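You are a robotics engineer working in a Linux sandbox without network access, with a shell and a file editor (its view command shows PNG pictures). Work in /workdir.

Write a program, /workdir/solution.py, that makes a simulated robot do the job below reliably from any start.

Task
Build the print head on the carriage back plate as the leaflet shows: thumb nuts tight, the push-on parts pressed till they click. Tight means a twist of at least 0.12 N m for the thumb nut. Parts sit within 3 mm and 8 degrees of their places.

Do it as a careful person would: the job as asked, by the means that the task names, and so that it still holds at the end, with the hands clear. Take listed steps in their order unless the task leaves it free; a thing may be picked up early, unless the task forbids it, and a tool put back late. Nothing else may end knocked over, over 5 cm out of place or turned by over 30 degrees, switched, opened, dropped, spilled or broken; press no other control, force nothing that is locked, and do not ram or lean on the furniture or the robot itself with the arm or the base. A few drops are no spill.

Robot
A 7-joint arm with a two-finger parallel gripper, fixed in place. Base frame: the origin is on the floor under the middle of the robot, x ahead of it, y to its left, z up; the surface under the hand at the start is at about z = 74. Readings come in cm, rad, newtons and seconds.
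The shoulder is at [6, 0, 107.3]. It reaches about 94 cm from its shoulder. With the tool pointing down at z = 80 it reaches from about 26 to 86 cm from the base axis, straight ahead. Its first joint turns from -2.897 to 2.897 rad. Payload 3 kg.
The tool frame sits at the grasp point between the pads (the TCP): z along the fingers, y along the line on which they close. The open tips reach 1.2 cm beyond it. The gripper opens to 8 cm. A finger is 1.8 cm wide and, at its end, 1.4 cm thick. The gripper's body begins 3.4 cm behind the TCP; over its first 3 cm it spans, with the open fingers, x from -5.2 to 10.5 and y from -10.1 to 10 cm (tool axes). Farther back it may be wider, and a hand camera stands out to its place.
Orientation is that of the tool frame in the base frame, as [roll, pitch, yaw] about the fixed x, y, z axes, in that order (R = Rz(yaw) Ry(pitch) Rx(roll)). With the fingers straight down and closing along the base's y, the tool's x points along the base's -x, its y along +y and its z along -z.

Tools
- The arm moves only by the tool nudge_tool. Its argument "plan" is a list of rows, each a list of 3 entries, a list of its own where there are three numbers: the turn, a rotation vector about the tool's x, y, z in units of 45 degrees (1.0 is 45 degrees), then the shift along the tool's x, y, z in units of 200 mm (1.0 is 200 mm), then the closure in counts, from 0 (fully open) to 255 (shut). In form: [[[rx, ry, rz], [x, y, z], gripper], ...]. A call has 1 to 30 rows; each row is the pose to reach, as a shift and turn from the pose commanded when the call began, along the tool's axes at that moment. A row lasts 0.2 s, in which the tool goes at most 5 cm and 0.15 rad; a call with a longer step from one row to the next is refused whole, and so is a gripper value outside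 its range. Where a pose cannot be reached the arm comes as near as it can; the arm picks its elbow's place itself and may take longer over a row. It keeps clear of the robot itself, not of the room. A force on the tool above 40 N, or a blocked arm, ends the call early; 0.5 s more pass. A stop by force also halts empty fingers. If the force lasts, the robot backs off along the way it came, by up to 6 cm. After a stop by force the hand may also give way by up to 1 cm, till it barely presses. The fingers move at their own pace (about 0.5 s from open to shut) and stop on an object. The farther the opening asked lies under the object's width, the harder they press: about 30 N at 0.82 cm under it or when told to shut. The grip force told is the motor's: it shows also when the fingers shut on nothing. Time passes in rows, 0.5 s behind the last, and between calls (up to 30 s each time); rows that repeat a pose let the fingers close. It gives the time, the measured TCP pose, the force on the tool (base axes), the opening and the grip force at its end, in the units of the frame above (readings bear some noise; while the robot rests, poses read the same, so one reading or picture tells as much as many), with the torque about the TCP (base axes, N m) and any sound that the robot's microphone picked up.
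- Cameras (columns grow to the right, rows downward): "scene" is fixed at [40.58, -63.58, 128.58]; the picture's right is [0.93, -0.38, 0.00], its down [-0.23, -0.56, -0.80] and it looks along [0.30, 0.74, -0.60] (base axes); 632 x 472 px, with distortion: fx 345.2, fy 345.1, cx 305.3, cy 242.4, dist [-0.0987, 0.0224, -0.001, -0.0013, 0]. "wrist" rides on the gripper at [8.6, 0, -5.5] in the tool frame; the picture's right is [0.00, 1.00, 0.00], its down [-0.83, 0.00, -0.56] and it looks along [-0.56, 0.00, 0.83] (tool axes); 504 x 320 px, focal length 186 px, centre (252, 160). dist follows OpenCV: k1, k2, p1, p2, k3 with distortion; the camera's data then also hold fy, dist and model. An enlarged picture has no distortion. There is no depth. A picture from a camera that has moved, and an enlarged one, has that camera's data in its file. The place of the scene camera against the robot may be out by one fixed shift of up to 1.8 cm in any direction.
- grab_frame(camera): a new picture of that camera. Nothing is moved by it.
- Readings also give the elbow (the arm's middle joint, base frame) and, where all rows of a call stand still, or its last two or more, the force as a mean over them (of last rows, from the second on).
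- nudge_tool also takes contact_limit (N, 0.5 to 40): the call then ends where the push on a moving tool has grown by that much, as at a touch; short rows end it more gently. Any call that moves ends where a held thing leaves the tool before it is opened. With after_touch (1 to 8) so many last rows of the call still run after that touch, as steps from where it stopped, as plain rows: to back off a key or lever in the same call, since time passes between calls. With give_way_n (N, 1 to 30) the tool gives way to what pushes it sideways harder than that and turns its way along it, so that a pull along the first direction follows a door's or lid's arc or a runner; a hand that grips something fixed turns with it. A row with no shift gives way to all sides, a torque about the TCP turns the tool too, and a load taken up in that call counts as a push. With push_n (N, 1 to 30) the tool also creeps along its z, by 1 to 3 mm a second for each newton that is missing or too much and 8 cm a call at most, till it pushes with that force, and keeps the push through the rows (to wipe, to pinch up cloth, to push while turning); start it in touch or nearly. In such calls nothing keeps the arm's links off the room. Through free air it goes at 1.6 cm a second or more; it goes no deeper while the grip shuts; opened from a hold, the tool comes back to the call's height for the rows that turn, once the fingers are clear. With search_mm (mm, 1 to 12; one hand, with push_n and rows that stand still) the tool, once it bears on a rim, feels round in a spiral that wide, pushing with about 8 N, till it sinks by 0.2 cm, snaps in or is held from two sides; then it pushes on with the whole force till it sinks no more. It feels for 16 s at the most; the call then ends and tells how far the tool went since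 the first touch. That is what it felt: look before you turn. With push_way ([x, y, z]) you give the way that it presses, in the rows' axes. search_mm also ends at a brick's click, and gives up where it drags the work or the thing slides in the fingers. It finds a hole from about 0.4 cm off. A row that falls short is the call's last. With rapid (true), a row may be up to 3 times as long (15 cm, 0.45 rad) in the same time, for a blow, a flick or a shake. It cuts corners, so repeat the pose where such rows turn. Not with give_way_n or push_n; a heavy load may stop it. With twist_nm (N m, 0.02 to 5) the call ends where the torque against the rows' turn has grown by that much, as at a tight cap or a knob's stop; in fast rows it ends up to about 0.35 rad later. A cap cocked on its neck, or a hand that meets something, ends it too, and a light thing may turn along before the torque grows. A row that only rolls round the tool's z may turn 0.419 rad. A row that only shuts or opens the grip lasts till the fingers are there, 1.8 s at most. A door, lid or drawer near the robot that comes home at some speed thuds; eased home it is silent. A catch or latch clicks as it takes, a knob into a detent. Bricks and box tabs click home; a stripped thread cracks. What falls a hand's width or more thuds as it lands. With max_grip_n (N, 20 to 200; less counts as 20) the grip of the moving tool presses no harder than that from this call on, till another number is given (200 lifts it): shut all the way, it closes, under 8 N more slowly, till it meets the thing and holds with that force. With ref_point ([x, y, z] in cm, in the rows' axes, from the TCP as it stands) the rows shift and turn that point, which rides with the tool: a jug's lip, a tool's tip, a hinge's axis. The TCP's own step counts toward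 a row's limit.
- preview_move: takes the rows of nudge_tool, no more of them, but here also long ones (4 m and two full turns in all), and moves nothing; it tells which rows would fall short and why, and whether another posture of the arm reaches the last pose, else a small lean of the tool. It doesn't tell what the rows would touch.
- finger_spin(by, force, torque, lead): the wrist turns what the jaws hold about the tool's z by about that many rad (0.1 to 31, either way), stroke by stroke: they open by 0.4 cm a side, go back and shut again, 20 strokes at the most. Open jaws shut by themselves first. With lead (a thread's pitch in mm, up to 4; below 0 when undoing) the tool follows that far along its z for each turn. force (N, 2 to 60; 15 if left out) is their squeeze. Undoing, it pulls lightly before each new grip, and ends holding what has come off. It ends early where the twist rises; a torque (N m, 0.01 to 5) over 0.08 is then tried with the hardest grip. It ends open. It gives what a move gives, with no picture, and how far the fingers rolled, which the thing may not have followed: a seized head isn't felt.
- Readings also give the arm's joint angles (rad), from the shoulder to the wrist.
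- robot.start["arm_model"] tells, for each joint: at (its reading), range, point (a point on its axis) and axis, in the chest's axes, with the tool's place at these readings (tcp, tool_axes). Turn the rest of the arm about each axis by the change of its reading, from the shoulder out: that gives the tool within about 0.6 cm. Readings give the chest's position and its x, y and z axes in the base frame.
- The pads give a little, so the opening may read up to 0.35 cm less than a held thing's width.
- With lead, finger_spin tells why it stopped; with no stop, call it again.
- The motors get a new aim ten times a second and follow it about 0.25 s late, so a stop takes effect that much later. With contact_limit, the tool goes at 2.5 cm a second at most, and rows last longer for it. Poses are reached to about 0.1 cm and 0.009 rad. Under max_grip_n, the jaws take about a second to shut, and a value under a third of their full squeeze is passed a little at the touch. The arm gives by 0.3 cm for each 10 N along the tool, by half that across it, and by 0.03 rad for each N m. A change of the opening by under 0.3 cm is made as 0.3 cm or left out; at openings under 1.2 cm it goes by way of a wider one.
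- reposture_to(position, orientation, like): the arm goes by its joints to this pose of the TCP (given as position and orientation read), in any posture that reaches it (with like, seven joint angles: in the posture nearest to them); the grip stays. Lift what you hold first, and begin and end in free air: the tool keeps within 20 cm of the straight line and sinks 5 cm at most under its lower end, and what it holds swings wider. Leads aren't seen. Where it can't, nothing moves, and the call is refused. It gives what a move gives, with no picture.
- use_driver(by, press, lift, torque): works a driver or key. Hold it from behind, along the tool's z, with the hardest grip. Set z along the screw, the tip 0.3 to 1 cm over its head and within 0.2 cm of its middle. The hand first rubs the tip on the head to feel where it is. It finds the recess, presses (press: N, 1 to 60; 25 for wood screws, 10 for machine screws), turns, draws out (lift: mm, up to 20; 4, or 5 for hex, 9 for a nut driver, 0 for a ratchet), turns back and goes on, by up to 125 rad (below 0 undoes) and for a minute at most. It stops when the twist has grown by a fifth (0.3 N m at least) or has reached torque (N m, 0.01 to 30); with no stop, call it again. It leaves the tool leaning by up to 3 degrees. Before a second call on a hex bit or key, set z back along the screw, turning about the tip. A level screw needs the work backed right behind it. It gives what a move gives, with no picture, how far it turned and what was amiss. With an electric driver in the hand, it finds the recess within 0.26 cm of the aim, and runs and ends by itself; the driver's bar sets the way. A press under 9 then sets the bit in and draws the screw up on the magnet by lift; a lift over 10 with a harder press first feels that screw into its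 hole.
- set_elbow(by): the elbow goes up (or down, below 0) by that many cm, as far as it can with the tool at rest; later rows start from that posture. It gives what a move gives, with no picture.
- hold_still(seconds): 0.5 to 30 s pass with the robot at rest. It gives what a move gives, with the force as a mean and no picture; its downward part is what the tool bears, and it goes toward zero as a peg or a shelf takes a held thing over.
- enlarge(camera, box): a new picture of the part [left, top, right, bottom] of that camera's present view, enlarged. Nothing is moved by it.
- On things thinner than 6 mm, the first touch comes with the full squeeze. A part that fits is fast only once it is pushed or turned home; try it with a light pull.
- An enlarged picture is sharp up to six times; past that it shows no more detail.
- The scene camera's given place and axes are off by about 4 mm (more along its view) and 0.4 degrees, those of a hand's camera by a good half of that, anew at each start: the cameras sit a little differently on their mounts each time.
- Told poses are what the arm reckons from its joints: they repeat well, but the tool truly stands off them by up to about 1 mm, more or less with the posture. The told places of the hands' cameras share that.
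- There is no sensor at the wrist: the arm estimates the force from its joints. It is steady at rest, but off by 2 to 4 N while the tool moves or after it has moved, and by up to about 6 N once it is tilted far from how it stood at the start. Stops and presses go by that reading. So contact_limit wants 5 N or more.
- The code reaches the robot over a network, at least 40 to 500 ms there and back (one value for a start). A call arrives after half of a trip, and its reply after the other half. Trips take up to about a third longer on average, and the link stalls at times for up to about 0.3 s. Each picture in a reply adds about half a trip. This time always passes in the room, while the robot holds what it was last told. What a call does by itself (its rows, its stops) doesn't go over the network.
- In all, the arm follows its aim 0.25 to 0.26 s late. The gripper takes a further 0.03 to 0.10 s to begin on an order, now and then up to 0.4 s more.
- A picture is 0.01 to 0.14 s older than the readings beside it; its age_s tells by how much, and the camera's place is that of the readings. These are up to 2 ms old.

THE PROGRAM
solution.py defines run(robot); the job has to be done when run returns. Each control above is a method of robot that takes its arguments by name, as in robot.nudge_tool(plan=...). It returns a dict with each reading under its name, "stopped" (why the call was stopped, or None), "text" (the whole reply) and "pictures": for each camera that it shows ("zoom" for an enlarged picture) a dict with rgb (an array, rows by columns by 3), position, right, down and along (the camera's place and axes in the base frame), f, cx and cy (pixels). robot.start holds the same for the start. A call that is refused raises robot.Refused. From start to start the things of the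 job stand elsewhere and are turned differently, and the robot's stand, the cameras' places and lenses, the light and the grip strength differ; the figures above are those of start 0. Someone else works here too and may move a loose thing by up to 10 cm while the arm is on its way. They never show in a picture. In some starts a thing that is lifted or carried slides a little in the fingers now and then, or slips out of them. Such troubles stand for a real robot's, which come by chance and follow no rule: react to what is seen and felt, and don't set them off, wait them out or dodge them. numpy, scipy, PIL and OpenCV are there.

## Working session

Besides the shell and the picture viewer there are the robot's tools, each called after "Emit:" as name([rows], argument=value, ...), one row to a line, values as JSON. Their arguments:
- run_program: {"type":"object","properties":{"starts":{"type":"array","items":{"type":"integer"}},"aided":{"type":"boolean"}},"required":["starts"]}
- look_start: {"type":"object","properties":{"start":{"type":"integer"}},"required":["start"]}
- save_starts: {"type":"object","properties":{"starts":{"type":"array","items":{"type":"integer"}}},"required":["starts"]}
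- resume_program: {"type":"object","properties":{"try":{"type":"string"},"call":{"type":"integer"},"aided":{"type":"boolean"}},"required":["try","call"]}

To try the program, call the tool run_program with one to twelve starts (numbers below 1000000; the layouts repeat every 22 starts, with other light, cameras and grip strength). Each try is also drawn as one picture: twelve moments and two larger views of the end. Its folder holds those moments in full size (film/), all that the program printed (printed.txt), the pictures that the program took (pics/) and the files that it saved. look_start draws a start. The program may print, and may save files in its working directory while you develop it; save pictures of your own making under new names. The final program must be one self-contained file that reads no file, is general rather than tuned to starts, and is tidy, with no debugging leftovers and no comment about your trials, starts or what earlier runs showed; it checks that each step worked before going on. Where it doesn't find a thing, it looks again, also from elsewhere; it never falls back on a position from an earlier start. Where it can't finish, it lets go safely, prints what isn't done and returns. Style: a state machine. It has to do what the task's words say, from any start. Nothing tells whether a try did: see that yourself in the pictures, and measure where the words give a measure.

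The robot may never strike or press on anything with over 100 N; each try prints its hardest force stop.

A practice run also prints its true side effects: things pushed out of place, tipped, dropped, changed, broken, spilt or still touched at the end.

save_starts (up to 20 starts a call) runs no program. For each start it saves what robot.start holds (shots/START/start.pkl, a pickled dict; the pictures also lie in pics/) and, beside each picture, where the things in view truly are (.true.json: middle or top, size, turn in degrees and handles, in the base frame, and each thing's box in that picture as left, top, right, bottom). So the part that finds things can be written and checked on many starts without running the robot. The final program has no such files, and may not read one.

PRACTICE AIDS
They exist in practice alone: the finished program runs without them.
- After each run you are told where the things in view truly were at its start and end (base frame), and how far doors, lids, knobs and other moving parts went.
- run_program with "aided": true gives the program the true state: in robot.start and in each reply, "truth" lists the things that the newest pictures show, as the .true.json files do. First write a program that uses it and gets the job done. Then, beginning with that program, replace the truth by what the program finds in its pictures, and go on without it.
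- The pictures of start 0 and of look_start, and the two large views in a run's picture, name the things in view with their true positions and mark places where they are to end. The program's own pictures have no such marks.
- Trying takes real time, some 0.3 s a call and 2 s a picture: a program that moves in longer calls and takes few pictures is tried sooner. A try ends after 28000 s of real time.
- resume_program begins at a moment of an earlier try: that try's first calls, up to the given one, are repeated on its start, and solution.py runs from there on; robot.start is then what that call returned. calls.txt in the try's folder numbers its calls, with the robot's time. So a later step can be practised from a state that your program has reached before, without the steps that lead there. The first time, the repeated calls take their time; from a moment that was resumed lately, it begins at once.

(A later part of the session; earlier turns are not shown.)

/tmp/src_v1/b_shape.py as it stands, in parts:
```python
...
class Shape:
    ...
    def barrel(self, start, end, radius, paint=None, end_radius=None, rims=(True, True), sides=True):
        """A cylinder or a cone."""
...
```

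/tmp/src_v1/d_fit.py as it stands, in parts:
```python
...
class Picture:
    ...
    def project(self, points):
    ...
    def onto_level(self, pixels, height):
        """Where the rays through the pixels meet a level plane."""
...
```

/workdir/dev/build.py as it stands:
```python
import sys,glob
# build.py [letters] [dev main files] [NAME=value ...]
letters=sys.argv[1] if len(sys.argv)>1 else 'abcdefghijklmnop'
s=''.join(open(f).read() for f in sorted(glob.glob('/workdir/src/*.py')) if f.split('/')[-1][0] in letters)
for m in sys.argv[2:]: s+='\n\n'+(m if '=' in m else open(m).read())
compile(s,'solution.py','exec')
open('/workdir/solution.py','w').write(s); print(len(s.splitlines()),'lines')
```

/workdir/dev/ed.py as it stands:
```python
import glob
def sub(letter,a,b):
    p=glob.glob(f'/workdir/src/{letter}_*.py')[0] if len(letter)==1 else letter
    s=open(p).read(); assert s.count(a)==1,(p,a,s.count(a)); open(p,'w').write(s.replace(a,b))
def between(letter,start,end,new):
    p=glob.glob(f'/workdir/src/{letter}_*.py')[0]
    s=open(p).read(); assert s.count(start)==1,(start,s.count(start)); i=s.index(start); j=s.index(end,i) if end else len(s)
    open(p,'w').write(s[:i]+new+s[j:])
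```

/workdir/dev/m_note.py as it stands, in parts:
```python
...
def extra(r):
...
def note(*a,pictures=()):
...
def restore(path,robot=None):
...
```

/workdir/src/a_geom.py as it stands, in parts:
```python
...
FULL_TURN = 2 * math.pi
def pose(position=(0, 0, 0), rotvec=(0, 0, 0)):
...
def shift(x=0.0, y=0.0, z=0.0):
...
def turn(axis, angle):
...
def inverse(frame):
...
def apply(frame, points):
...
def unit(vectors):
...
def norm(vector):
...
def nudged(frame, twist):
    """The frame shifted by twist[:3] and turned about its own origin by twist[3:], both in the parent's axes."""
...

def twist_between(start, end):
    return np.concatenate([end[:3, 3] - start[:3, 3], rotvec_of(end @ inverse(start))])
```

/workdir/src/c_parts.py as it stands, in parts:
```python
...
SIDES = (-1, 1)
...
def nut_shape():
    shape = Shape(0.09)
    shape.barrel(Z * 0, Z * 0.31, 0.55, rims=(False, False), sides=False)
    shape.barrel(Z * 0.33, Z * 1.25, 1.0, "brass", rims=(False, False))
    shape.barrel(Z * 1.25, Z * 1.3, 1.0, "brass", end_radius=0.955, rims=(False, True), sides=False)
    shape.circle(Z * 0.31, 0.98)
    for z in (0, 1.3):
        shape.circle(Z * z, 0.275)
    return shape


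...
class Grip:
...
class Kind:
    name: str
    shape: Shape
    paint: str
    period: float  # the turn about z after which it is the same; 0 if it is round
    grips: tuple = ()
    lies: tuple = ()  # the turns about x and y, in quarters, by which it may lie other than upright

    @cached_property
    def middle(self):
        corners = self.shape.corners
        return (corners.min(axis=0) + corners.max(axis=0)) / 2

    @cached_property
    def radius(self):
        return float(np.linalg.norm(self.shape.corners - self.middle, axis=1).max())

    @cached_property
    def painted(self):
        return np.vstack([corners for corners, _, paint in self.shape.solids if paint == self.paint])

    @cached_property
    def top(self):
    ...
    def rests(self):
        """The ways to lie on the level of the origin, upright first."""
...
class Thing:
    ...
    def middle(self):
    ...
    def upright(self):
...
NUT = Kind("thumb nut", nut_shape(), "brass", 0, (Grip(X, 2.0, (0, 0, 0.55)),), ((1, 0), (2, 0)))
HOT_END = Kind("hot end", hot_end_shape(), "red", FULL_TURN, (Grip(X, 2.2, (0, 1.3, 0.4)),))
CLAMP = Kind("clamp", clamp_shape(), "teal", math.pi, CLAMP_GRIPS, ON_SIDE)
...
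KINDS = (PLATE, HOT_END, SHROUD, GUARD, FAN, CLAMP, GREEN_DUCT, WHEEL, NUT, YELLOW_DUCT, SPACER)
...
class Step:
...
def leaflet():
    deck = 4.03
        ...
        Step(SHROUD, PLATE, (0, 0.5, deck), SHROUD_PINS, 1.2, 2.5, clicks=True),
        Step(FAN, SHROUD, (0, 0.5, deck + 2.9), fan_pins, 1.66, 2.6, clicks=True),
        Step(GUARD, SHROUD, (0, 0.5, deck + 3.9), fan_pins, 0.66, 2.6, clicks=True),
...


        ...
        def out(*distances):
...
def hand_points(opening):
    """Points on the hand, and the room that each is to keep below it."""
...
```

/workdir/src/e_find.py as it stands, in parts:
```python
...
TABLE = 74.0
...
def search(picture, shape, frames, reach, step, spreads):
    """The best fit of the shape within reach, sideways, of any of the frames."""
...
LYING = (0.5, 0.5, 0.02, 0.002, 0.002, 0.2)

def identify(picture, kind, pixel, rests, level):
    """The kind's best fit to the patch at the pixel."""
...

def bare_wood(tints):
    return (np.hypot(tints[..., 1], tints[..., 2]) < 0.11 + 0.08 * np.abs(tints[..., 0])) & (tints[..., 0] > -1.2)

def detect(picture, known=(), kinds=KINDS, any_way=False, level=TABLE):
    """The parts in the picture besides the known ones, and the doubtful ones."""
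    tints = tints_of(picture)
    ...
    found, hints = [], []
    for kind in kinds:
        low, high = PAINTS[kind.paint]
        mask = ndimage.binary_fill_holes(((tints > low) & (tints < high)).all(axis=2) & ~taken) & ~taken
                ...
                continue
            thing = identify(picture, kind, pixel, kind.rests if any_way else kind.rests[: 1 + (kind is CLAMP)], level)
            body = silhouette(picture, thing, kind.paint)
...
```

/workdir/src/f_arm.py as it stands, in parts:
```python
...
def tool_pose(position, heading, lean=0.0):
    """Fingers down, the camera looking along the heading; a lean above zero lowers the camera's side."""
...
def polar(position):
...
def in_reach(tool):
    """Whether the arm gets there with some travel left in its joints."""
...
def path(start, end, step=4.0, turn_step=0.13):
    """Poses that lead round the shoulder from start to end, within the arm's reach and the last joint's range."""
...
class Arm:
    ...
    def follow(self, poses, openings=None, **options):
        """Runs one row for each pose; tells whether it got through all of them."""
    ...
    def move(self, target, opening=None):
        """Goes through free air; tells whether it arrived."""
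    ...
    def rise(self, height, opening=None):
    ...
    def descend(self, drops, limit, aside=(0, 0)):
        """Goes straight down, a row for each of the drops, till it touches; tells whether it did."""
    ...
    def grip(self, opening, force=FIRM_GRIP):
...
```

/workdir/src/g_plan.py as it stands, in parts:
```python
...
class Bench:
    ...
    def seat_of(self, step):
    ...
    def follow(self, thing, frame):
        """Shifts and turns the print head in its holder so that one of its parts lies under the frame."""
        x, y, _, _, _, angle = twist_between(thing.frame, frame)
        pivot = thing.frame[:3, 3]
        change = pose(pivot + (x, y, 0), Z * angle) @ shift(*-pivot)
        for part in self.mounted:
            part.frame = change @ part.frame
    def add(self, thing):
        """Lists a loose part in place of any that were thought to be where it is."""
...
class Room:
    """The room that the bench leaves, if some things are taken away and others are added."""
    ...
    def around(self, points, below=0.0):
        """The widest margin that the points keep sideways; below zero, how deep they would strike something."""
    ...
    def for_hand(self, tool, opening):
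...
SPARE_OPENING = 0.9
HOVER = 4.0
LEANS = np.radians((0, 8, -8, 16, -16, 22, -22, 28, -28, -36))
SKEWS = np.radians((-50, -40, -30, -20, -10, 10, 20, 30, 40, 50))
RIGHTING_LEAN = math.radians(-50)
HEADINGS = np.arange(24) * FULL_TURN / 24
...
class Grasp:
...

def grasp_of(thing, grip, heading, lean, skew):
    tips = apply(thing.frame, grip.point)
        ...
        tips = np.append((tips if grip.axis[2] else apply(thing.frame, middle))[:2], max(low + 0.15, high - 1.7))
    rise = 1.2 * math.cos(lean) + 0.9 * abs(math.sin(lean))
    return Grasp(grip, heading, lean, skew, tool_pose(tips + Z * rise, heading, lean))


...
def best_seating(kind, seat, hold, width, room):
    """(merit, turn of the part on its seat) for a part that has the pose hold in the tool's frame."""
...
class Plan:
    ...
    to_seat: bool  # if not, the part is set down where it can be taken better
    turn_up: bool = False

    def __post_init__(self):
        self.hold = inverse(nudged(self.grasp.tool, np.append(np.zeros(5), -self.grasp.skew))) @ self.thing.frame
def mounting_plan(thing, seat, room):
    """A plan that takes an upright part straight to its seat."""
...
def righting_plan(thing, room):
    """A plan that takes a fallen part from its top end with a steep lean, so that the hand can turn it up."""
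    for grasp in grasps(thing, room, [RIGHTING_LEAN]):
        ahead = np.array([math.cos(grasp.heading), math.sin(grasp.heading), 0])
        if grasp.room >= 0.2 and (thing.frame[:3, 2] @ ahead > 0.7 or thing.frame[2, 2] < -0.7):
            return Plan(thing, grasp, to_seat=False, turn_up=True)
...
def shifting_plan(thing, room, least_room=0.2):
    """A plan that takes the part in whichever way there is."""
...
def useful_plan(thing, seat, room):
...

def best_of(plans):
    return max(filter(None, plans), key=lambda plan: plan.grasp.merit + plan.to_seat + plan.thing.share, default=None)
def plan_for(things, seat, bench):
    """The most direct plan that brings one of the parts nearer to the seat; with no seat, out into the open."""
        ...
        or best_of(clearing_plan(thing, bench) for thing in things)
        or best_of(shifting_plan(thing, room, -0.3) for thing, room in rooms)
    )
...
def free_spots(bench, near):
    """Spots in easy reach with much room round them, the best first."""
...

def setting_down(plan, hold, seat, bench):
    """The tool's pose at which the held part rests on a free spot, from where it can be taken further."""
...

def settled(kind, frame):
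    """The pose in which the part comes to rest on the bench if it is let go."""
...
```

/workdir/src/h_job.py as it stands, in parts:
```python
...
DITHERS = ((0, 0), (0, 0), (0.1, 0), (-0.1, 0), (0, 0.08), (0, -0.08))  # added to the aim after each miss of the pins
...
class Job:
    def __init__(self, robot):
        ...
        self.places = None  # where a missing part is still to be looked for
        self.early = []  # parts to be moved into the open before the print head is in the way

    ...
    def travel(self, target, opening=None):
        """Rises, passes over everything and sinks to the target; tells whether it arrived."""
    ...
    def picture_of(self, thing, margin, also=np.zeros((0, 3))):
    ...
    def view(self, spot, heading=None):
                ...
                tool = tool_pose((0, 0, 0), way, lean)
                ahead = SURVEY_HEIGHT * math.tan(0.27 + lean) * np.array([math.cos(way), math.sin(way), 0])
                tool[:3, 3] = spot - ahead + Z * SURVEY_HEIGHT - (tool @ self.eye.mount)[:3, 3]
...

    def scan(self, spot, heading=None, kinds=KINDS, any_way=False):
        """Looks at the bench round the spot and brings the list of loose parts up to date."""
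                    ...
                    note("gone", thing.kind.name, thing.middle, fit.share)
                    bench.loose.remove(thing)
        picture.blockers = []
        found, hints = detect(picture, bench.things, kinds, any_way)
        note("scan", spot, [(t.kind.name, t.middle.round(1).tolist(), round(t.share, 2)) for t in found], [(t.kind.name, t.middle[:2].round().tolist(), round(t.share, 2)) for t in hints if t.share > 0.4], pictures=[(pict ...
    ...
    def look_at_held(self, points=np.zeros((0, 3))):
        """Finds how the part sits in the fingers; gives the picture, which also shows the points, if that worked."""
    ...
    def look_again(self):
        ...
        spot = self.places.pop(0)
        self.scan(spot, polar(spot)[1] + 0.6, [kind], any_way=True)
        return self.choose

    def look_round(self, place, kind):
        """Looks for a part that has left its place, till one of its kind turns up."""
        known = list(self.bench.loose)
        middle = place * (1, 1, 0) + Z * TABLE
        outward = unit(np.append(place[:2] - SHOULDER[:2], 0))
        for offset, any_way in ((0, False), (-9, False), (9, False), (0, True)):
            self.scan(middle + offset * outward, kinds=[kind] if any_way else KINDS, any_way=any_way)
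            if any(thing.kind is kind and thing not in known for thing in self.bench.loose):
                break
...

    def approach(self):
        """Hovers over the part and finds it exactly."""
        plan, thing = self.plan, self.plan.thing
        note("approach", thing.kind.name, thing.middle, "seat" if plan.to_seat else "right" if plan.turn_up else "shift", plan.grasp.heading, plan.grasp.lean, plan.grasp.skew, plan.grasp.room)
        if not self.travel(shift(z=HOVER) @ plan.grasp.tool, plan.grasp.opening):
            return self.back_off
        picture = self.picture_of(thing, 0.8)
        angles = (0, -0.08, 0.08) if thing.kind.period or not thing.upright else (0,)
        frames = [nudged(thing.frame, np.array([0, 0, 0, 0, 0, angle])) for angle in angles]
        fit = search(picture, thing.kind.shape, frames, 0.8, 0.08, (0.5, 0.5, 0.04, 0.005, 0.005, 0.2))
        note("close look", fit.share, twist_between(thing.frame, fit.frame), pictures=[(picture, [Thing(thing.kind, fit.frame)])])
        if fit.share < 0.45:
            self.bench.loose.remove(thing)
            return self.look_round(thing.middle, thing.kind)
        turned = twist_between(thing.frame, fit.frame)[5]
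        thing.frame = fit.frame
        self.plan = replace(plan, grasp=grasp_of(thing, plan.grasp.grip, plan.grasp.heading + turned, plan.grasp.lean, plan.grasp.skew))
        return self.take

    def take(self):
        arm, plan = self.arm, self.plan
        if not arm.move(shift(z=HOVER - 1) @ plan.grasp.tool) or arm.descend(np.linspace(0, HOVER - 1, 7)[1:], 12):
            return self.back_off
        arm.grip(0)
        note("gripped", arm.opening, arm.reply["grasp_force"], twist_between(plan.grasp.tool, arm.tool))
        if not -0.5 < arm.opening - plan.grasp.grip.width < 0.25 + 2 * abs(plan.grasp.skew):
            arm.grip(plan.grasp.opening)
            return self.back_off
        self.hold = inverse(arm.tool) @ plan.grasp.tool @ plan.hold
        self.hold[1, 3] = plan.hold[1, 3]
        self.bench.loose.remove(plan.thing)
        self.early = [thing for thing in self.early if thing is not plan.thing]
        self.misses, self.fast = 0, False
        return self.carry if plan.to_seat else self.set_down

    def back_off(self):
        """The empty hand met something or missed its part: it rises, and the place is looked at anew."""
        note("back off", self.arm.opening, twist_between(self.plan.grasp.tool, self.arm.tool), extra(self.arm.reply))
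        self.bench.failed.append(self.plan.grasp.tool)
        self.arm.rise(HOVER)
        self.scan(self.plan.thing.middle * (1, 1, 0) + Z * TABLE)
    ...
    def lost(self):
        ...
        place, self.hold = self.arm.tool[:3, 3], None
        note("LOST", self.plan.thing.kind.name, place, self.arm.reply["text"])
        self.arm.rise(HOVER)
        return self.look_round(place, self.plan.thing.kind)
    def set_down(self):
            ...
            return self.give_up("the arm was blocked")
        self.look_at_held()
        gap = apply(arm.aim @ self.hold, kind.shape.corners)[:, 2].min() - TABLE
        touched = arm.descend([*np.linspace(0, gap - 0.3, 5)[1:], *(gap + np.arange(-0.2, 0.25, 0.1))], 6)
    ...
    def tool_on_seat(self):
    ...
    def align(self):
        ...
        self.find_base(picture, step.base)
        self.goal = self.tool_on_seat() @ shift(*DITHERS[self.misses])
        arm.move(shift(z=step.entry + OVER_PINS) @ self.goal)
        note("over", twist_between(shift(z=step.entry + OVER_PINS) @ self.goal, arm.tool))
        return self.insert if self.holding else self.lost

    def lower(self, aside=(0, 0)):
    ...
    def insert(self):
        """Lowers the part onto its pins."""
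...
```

```bash
cd /workdir && cat > /tmp/e.py <<'EOF'
import sys; sys.path.insert(0,'dev')
from ed import *
sub('c','fan_pins, 1.66, 2.6, clicks=True)','fan_pins, 1.66, 2.6)')
sub('c','''    shape.barrel(Z * 0, Z * 0.31, 0.55, rims=(False, False), sides=False)
''','''    shape.barrel(Z * 0, Z * 0.31, 0.55)
''')
sub('c','(Grip(X, 2.2, (0, 1.3, 0.4)),)','(Grip(X, 2.2, (0, -1.9, 0.4)), Grip(X, 2.2, (0, 0.4, 0.4), mounts=False))')
sub('c','''    @cached_property
    def top(self):''','''    @cached_property
    def patch(self):
        """The middle of the painted body."""
        return (self.painted.min(axis=0) + self.painted.max(axis=0)) / 2

    @cached_property
    def top(self):''')
between('e','def identify(','def bare_wood','''def identify(picture, kind, pixel, rests, level=TABLE):
    """The kind's best fit to the patch at the pixel; in doubt it is taken to be upright."""
    reach = 0.3 * kind.radius + 0.3
    step = max(0.1, reach / 6)
    things = []
    for rest in rests:
        period = kind.period if abs(rest[2, 2]) > 0.9 else FULL_TURN
        count = max(1, math.ceil(period * kind.radius / step / 2))
        spot = picture.onto_level(pixel, level + apply(rest, kind.patch)[2])
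        turned = [turn(Z, period * index / count) @ rest for index in range(count)]
        frames = [shift(*(spot - apply(frame, kind.patch))) @ frame for frame in turned]
        fit = search(picture, kind.shape, frames, reach, step, LYING)
        things.append(Thing(kind, fit.frame, fit.share))
    return max(things, key=lambda thing: thing.share + 0.03 * thing.upright)


''')
sub('e','''def detect(picture, known=(), kinds=KINDS, any_way=False, level=TABLE):
    """The parts in the picture besides the known ones, and the doubtful ones."""''','''def detect(picture, known=(), tumbled=(), level=TABLE):
    """The parts in the picture besides the known ones, and the doubtful ones; tumbled kinds may lie in any way."""''')
sub('e','    for kind in kinds:\n','    for kind in KINDS:\n')
sub('e','kind.rests if any_way else kind.rests[: 1 + (kind is CLAMP)], level)','kind.rests if kind in tumbled else kind.rests[:1], level)')
sub('a','def twist_between(','''def level_change(start, end):
    """The shift along the bench and the turn about z that lead from one pose to nearly the other."""
    x, y, _, _, _, angle = twist_between(start, end)
    return pose(start[:3, 3] + (x, y, 0), Z * angle) @ shift(*-start[:3, 3])


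def direction(heading):
    return np.array([math.cos(heading), math.sin(heading), 0])


def twist_between(''')
between('g','        x, y, _, _, _, angle = twist_between(thing.frame, frame)','        for part in self.mounted','        change = level_change(thing.frame, frame)\n')
sub('g','''        ahead = np.array([math.cos(grasp.heading), math.sin(grasp.heading), 0])
        if grasp.room >= 0.2 and (thing.frame[:3, 2] @ ahead > 0.7 or''','''        if grasp.room >= 0.2 and (thing.frame[:3, 2] @ direction(grasp.heading) > 0.7 or''')
sub('g','''    turn_up: bool = False
''','''    turn_up: bool = False
    drag: np.ndarray = None  # if given, the part is not gripped but dragged so far
''')
sub('g','def best_of(plans):','''def dragging_plan(thing, bench):
    """A plan that sets the fingertips behind the part and drags it to where it can be taken."""
    room, crowded = Room(bench, [thing]), Room(bench)
    outline = apply(thing.frame, thing.kind.shape.points) + 0.1 * Z
    plans = []
    for heading, side in product(HEADINGS, SIDES):
        way = side * direction(heading)
        if min(room.around(outline + distance * way) for distance in np.arange(1, DRAG + 1)) < 0.2:
            continue
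        rear = thing.middle - way * ((thing.middle - thing.corners) @ way).max()
        for lean, gap in product(LEANS, (1.3, 1.8, 2.3)):
            tool = hand_over((*(rear - gap * way)[:2], TABLE + 0.4), heading, lean)
            poses = [shift(*distance * way) @ tool for distance in np.linspace(0, gap + DRAG, 5)]
            if all(map(in_reach, poses)) and crowded.for_hand(tool, DRAG_OPENING) >= 0.2:
                margin = min(room.for_hand(one, DRAG_OPENING) for one in poses)
                if margin >= 0.2:
                    grasp = Grasp(Grip(X, DRAG_OPENING - SPARE_OPENING, ()), heading, lean, 0, tool, margin)
                    grasp.merit = min(margin, 1.0) - 0.6 * abs(lean) - 0.3 * norm(thing.middle[:2] - tool[:2, 3])
                    plans.append(Plan(thing, grasp, to_seat=False, drag=(gap - 0.9 + DRAG) * way))
                    break
    for plan in sorted(plans, key=lambda plan: -plan.grasp.merit):
        if shifting_plan(Thing(thing.kind, shift(*DRAG * unit(plan.drag)) @ thing.frame), room, 0.6):
            return plan
    return None


def best_of(plans):''')
sub('g','''        or best_of(shifting_plan(thing, room, -0.3)''','''        or best_of(dragging_plan(thing, bench) for thing in things)
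        or best_of(shifting_plan(thing, room, -0.3)''')
sub('g','HOVER = 4.0\n','HOVER = 4.0\nDRAG = 7.0\nDRAG_OPENING = 1.0\n')
sub('g','''    rise = 1.2 * math.cos(lean) + 0.9 * abs(math.sin(lean))
    return Grasp(grip, heading, lean, skew, tool_pose(tips + Z * rise, heading, lean))
''','''    return Grasp(grip, heading, lean, skew, hand_over(tips, heading, lean))
''')
sub('g','def grasp_of(','''def hand_over(point, heading, lean):
    """The pose of the tool above the point at which the fingertips are on its level."""
    return tool_pose(point + Z * (1.2 * math.cos(lean) + 0.9 * abs(math.sin(lean))), heading, lean)


def grasp_of(''')
between('g','def setting_down(','def settled(','''def gaps_below(tool, hold, plan):
    """How far the held part and the hand are above the bench."""
    points, below = hand_points(round(plan.grasp.opening, 1))
    part = apply(tool @ hold, plan.thing.kind.shape.corners)[:, 2].min()
    return np.array([part, (apply(tool, points)[:, 2] - below).min() - 0.1]) - TABLE


def setting_down(plan, hold, seat, bench):
    """The tool's pose at which the held part rests on a free spot, from where it can be taken further."""
    kind, room = plan.thing.kind, Room(bench)

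    def mishap(lean):
        part, hand = gaps_below(tool_pose(TABLE * Z, 0, lean), hold, plan)
        return plan.grasp.lean + math.pi / 2 - lean + 0.35 * max(part - hand, 0)

    lean = min(plan.grasp.lean + np.radians(np.arange(50, 91)), key=mishap) if plan.turn_up else plan.grasp.lean
    fallback = None
    for spot in free_spots(bench, plan.thing.middle):
        for heading in polar(spot)[1] + np.radians(sorted(range(-105, 196, 15), key=abs)):
            tool = tool_pose(spot, heading, lean)
            tool[2, 3] -= gaps_below(tool, hold, plan).min()
            clear = room.around(apply(shift(z=0.3) @ tool @ hold, kind.shape.points)) >= 1.0
            if clear and in_reach(tool) and room.for_hand(tool, plan.grasp.opening) >= 0.6:
                rest = settled(kind, tool @ hold)
                outward = direction(polar(spot)[1])
                if all(useful_plan(Thing(kind, shift(*side * 2 * outward) @ rest), seat, room) for side in SIDES):
                    return tool
                fallback = tool if fallback is None else fallback
    return fallback


''')
# job
sub('h','''        self.early = []  #''','''        self.tumbled = {CLAMP}  # the kinds of parts that may lie other than upright
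        self.early = []  #''')
sub('h','def scan(self, spot, heading=None, kinds=KINDS, any_way=False):','def scan(self, spot, heading=None):')
sub('h','detect(picture, bench.things, kinds, any_way)','detect(picture, bench.things, self.tumbled)')
sub('h','''                    bench.loose.remove(thing)
        picture.blockers = []''','''                    bench.loose.remove(thing)
                    self.tumbled.add(thing.kind)
        picture.blockers = []''')
sub('h','''        self.scan(spot, polar(spot)[1] + 0.6, [kind], any_way=True)
''','''        self.tumbled.add(kind)
        self.scan(spot, polar(spot)[1] + 0.6)
''')
sub('h','math.tan(0.27 + lean) * np.array([math.cos(way), math.sin(way), 0])','math.tan(0.27 + lean) * direction(way)')
between('h','''        middle = place * (1, 1, 0) + Z * TABLE
        outward''','''            if any(thing.kind is kind and''','''        middle = place * (1, 1, 0) + Z * TABLE
        for offset in (0, -9, 9):
            self.scan(middle + offset * direction(polar(place)[1]))
''')
between('h','    def approach(self):','    def take(self):','''    def approach(self):
        """Hovers over the part and finds it exactly."""
        plan, thing, kind = self.plan, self.plan.thing, self.plan.thing.kind
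        note("approach", thing.kind.name, thing.middle, "seat" if plan.to_seat else "right" if plan.turn_up else "shift" if plan.drag is None else "drag", thing.frame[2, :3], plan.grasp.heading, plan.grasp.lean, plan.grasp.skew, plan.grasp.room)
        if not self.travel(shift(z=HOVER) @ plan.grasp.tool, plan.grasp.opening):
            return self.back_off
        picture = self.picture_of(thing, max(5.5 - kind.radius, 1.5))
        angles = (0, -0.08, 0.08) if kind.period or not thing.upright else (0,)
        frames = [nudged(thing.frame, np.array([0, 0, 0, 0, 0, angle])) for angle in angles]
        fit = search(picture, kind.shape, frames, 0.8, 0.08, (0.5, 0.5, 0.04, 0.005, 0.005, 0.2))
        note("close look", fit.share, twist_between(thing.frame, fit.frame), pictures=[(picture, [Thing(thing.kind, fit.frame)])])
        if fit.share < 0.75 or kind in self.tumbled:
            other = identify(picture, kind, picture.project(apply(fit.frame, kind.patch)), kind.rests)
            change = twist_between(fit.frame, other.frame)
            same = norm(other.middle - apply(fit.frame, kind.middle)) < 0.2 and abs(other.frame[2, 2] - fit.frame[2, 2]) < 0.1
            if other.share > max(fit.share + (0.04 if kind in self.tumbled and not same else 0.1), 0.6):
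                note("lies otherwise", other.share, change, pictures=[(picture, [other])])
                thing.frame = other.frame
                return self.choose
        if fit.share < 0.58:
            self.bench.loose.remove(thing)
            return self.look_round(thing.middle, kind)
        tool = level_change(thing.frame, fit.frame) @ plan.grasp.tool
        thing.frame = fit.frame
        self.plan = replace(plan, grasp=replace(plan.grasp, tool=tool))
        if not self.arm.move(shift(z=HOVER - 1) @ tool) or self.arm.descend(np.linspace(0, HOVER - 1, 7)[1:], 12):
            return self.back_off
        return self.take if plan.drag is None else self.drag

    def drag(self):
        arm, plan = self.arm, self.plan
        arm.follow([shift(*done * plan.drag) @ arm.aim for done in np.linspace(0, 1, 17)[1:]], contact_limit=14)
        note("dragged", twist_between(plan.grasp.tool, arm.tool), extra(arm.reply))
        arm.move(shift(*-0.8 * unit(plan.drag)) @ arm.aim)
        arm.rise(HOVER)
        self.bench.loose.remove(plan.thing)
        self.tumbled.add(plan.thing.kind)
        return self.look_round(plan.thing.middle + DRAG * unit(plan.drag), plan.thing.kind)

''')
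sub('h','''        if not arm.move(shift(z=HOVER - 1) @ plan.grasp.tool) or arm.descend(np.linspace(0, HOVER - 1, 7)[1:], 12):
            return self.back_off
        arm.grip(0)''','''        arm.grip(0)''')
sub('h','''        note("LOST", self.plan.thing.kind.name, place, self.arm.reply["text"])
''','''        note("LOST", self.plan.thing.kind.name, place, "rel", apply(inverse(self.bench.holder.frame), place), "from", self.plan.grasp.tool[:3, 3], extra(self.arm.reply))
        self.tumbled.add(self.plan.thing.kind)
''')
sub('h','gap = apply(arm.aim @ self.hold, kind.shape.corners)[:, 2].min() - TABLE','gap = gaps_below(arm.aim, self.hold, plan).min()')
sub('h','''        self.look_at_held()
        gap''','''        if self.look_at_held() is None:
            self.tumbled.add(kind)
        gap''')
sub('h','''        self.goal = self.tool_on_seat() @ shift(*DITHERS[self.misses])
''','''        self.goal = self.tool_on_seat() @ shift(*DITHERS[self.misses])
        if Room(self.bench).for_hand(self.goal, self.plan.grasp.grip.width) < -0.2:
            note("no room", Room(self.bench).for_hand(self.goal, self.plan.grasp.grip.width))
            return self.set_down
''')
EOF
python3 /tmp/e.py; python3 dev/build.py abcdefgh dev/m_note.py; cat > /tmp/t.py <<'EOF'
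exec(open('/workdir/dev/t_rel.py').read())
j=restore('/workdir/runs/020_start10/state344.z'); b=j.bench
t=[t for t in b.loose if t.kind is HOT_END][0]; t0=time.time()
p=plan_for([t],b.seat_of(j.steps[13]),b); print(p.drag,p.grasp.heading,p.grasp.lean,p.grasp.room,p.grasp.tool[:3,3],t.middle,time.time()-t0)
b.loose=[]; b.mounted=[b.back]
for s in j.steps:
    k=s.kind; out=[]
    for yaw in (0,1.57,3.14,4.7):
        t=Thing(k,pose((-8,48,74),Z*yaw)); room=Room(b); p=mounting_plan(t,b.seat_of(s),room)
        if p:
            a=best_seating(k,b.seat_of(s),p.hold,p.grasp.grip.width,room)[1]
            out.append(round(room.for_hand(b.seat_of(s)@turn(Z,a)@inverse(p.hold),p.grasp.grip.width),2))
    print(k.name,out,end='; '); b.mounted.append(Thing(k,b.seat_of(s)))
print()
for k in KINDS:
    for r in k.rests[1:]:
        for yaw in np.arange(0,6.2,0.8):
            t=Thing(k,shift(-8,45,74)@turn(Z,yaw)@r); room=Room(b); p=righting_plan(t,room)
            if p: break
        if not p: print(k.name,r[2,:3],'NO PLAN'); continue
        s=[s for s in j.steps if s.kind is k][0]
        tool=setting_down(p,p.hold,b.seat_of(s),b)
        print(k.name,r[2,:3],'w',p.grasp.grip.width,None if tool is None else ((tool@p.hold)[2,:3],gaps_below(tool,p.hold,p)))
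EOF
python3 /tmp/t.py
```

```text
2096 lines
None 1.0681912916438745 0.3839724354387525 0.2 [28.08 78.39 75.83] [30.02 78.78 75.08] 0.04366469383239746
spacer [0.2, 0.2, 0.2, 0.2]; spacer [0.2, 0.2, 0.2, 0.2]; spacer [0.2, 0.2, 0.2, 0.2]; spacer [0.2, 0.2, 0.2, 0.2]; wheel [0.6, 0.6, 0.6, 0.6]; wheel [0.6, 0.6, 0.6, 0.6]; wheel [0.6, 0.6, 0.6, 0.6]; wheel [0.6, 0.6, 0.6, 0.6]; front plate [1.4, 1.4, 1.4, 1.4]; thumb nut [0.6, 0.6, 0.6, 0.6]; thumb nut [0.6, 0.6, 0.6, 0.6]; thumb nut [0.6, 0.6, 0.6, 0.6]; thumb nut [0.6, 0.6, 0.6, 0.6]; hot end [0.4, 0.4, 0.4, 0.4]; clamp [1.0, 1.0, 1.0, 1.0]; yellow duct [0.4, 0.4, 0.4, 0.4]; green duct [0.6, 0.6, 0.6, 0.6]; shroud [1.0, 1.0, 1.0, 1.0]; fan [0.4, 0.4, 0.4, 0.4]; guard [0.4, 0.4, 0.4, 0.4]; 
shroud [0. 1. 0.] w 4.5 (array([-0.  ,  0.12,  0.99]), array([0.  , 0.06]))
shroud [-1.  0.  0.] w 4.0 (array([-0.12,  0.  ,  0.99]), array([0.  , 0.12]))
shroud [ 0.  0. -1.] w 4.0 (array([-0.99,  0.  , -0.14]), array([0.01, 0.  ]))
guard [0. 1. 0.] w 4.0 (array([-0.  ,  0.31,  0.95]), array([0.01, 0.  ]))
guard [ 0.  0. -1.] w 4.0 (array([-0.98,  0.  , -0.17]), array([0.01, 0.  ]))
fan [0. 1. 0.] w 4.0 (array([-0.  ,  0.28,  0.96]), array([0.05, 0.  ]))
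fan [ 0.  0. -1.] w 4.0 (array([-0.98,  0.  , -0.17]), array([0.01, 0.  ]))
clamp [0. 1. 0.] w 4.48 (array([-0.  ,  0.17,  0.98]), array([0.  , 0.07]))
clamp [-1.  0.  0.] w 0.94 (array([-0.14,  0.  ,  0.99]), array([0.  , 0.05]))
clamp [ 0.  0. -1.] w 0.94 (array([-0.99,  0.  , -0.16]), array([0.  , 0.15]))
green duct [0. 1. 0.] w 1.5 (array([-0.  ,  0.19,  0.98]), array([0.04, 0.  ]))
green duct [-1.  0.  0.] w 2.2 (array([-0.19,  0.  ,  0.98]), array([0.  , 0.03]))
green duct [ 0.  0. -1.] w 2.2 (array([-0.97,  0.  , -0.22]), array([0.05, 0.  ]))
green duct [ 0. -1.  0.] w 1.5 (array([ 0.  , -0.19,  0.98]), array([0.04, 0.  ]))
green duct [1. 0. 0.] w 2.2 (array([0.21, 0.  , 0.98]), array([0.  , 0.02]))
wheel [0. 1. 0.] w 2.4 (array([-0.  ,  0.24,  0.97]), array([0.62, 0.  ]))
thumb nut [0. 1. 0.] w 2.0 (array([-0.  ,  0.24,  0.97]), array([0.48, 0.  ]))
thumb nut [ 0.  0. -1.] w 2.0 (array([ 0.  , -0.97, -0.24]), array([0.23, 0.  ]))
yellow duct [0. 1. 0.] w 1.5 (array([-0.  ,  0.19,  0.98]), array([0.04, 0.  ]))
yellow duct [-1.  0.  0.] w 2.2 (array([-0.21,  0.  ,  0.98]), array([0.  , 0.02]))
yellow duct [ 0.  0. -1.] w 2.2 (array([-0.97,  0.  , -0.24]), array([0.06, 0.  ]))
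yellow duct [ 0. -1.  0.] w 1.5 (array([ 0.  , -0.19,  0.98]), array([0.04, 0.  ]))
yellow duct [1. 0. 0.] w 2.2 (array([0.19, 0.  , 0.98]), array([0.  , 0.03]))
spacer [0. 1. 0.] w 1.2 (array([-0.  ,  0.24,  0.97]), array([0.71, 0.  ]))
```

```bash
cd /workdir && ls && ls src dev && wc -l src/* solution.py && cat dev/lg && cat dev/build.py
```

```text
dev
pics
runs
shots
solution.py
src
start0
dev:
base.py
build.py
ed.py
lg
m_collect.py
m_note.py
m_reach.py
m_screw.py
mont.py
mount0.npy
mount0b.npy
t_bundle.py
t_cal.py
t_cal0.py
t_cal2.py
t_det.py
t_dims.py
t_dims2.py
t_fin.py
t_fin2.py
t_jig.py
t_leaf.py
t_map.py
t_nut.py
t_ortho.py
t_rel.py
tools.py

src:
a_geom.py
b_shape.py
c_parts.py
d_fit.py
e_find.py
f_arm.py
g_plan.py
h_job.py
    86 src/a_geom.py
   123 src/b_shape.py
   330 src/c_parts.py
   177 src/d_fit.py
   147 src/e_find.py
   197 src/f_arm.py
   363 src/g_plan.py
   581 src/h_job.py
  2096 solution.py
  4100 total
#!/bin/bash
# lg run from-pattern [n]
grep -v "scan\|close look\|^--\|stroke\|! heard" runs/$1/log.txt | sed -n "/$2/,\$p" | cut -c1-${4:-150} | head -${3:-40}
import sys,glob
# build.py [letters] [dev main files] [NAME=value ...]
letters=sys.argv[1] if len(sys.argv)>1 else 'abcdefghijklmnop'
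s=''.join(open(f).read() for f in sorted(glob.glob('/workdir/src/*.py')) if f.split('/')[-1][0] in letters)
for m in sys.argv[2:]: s+='\n\n'+(m if '=' in m else open(m).read())
compile(s,'solution.py','exec')
open('/workdir/solution.py','w').write(s); print(len(s.splitlines()),'lines')
```

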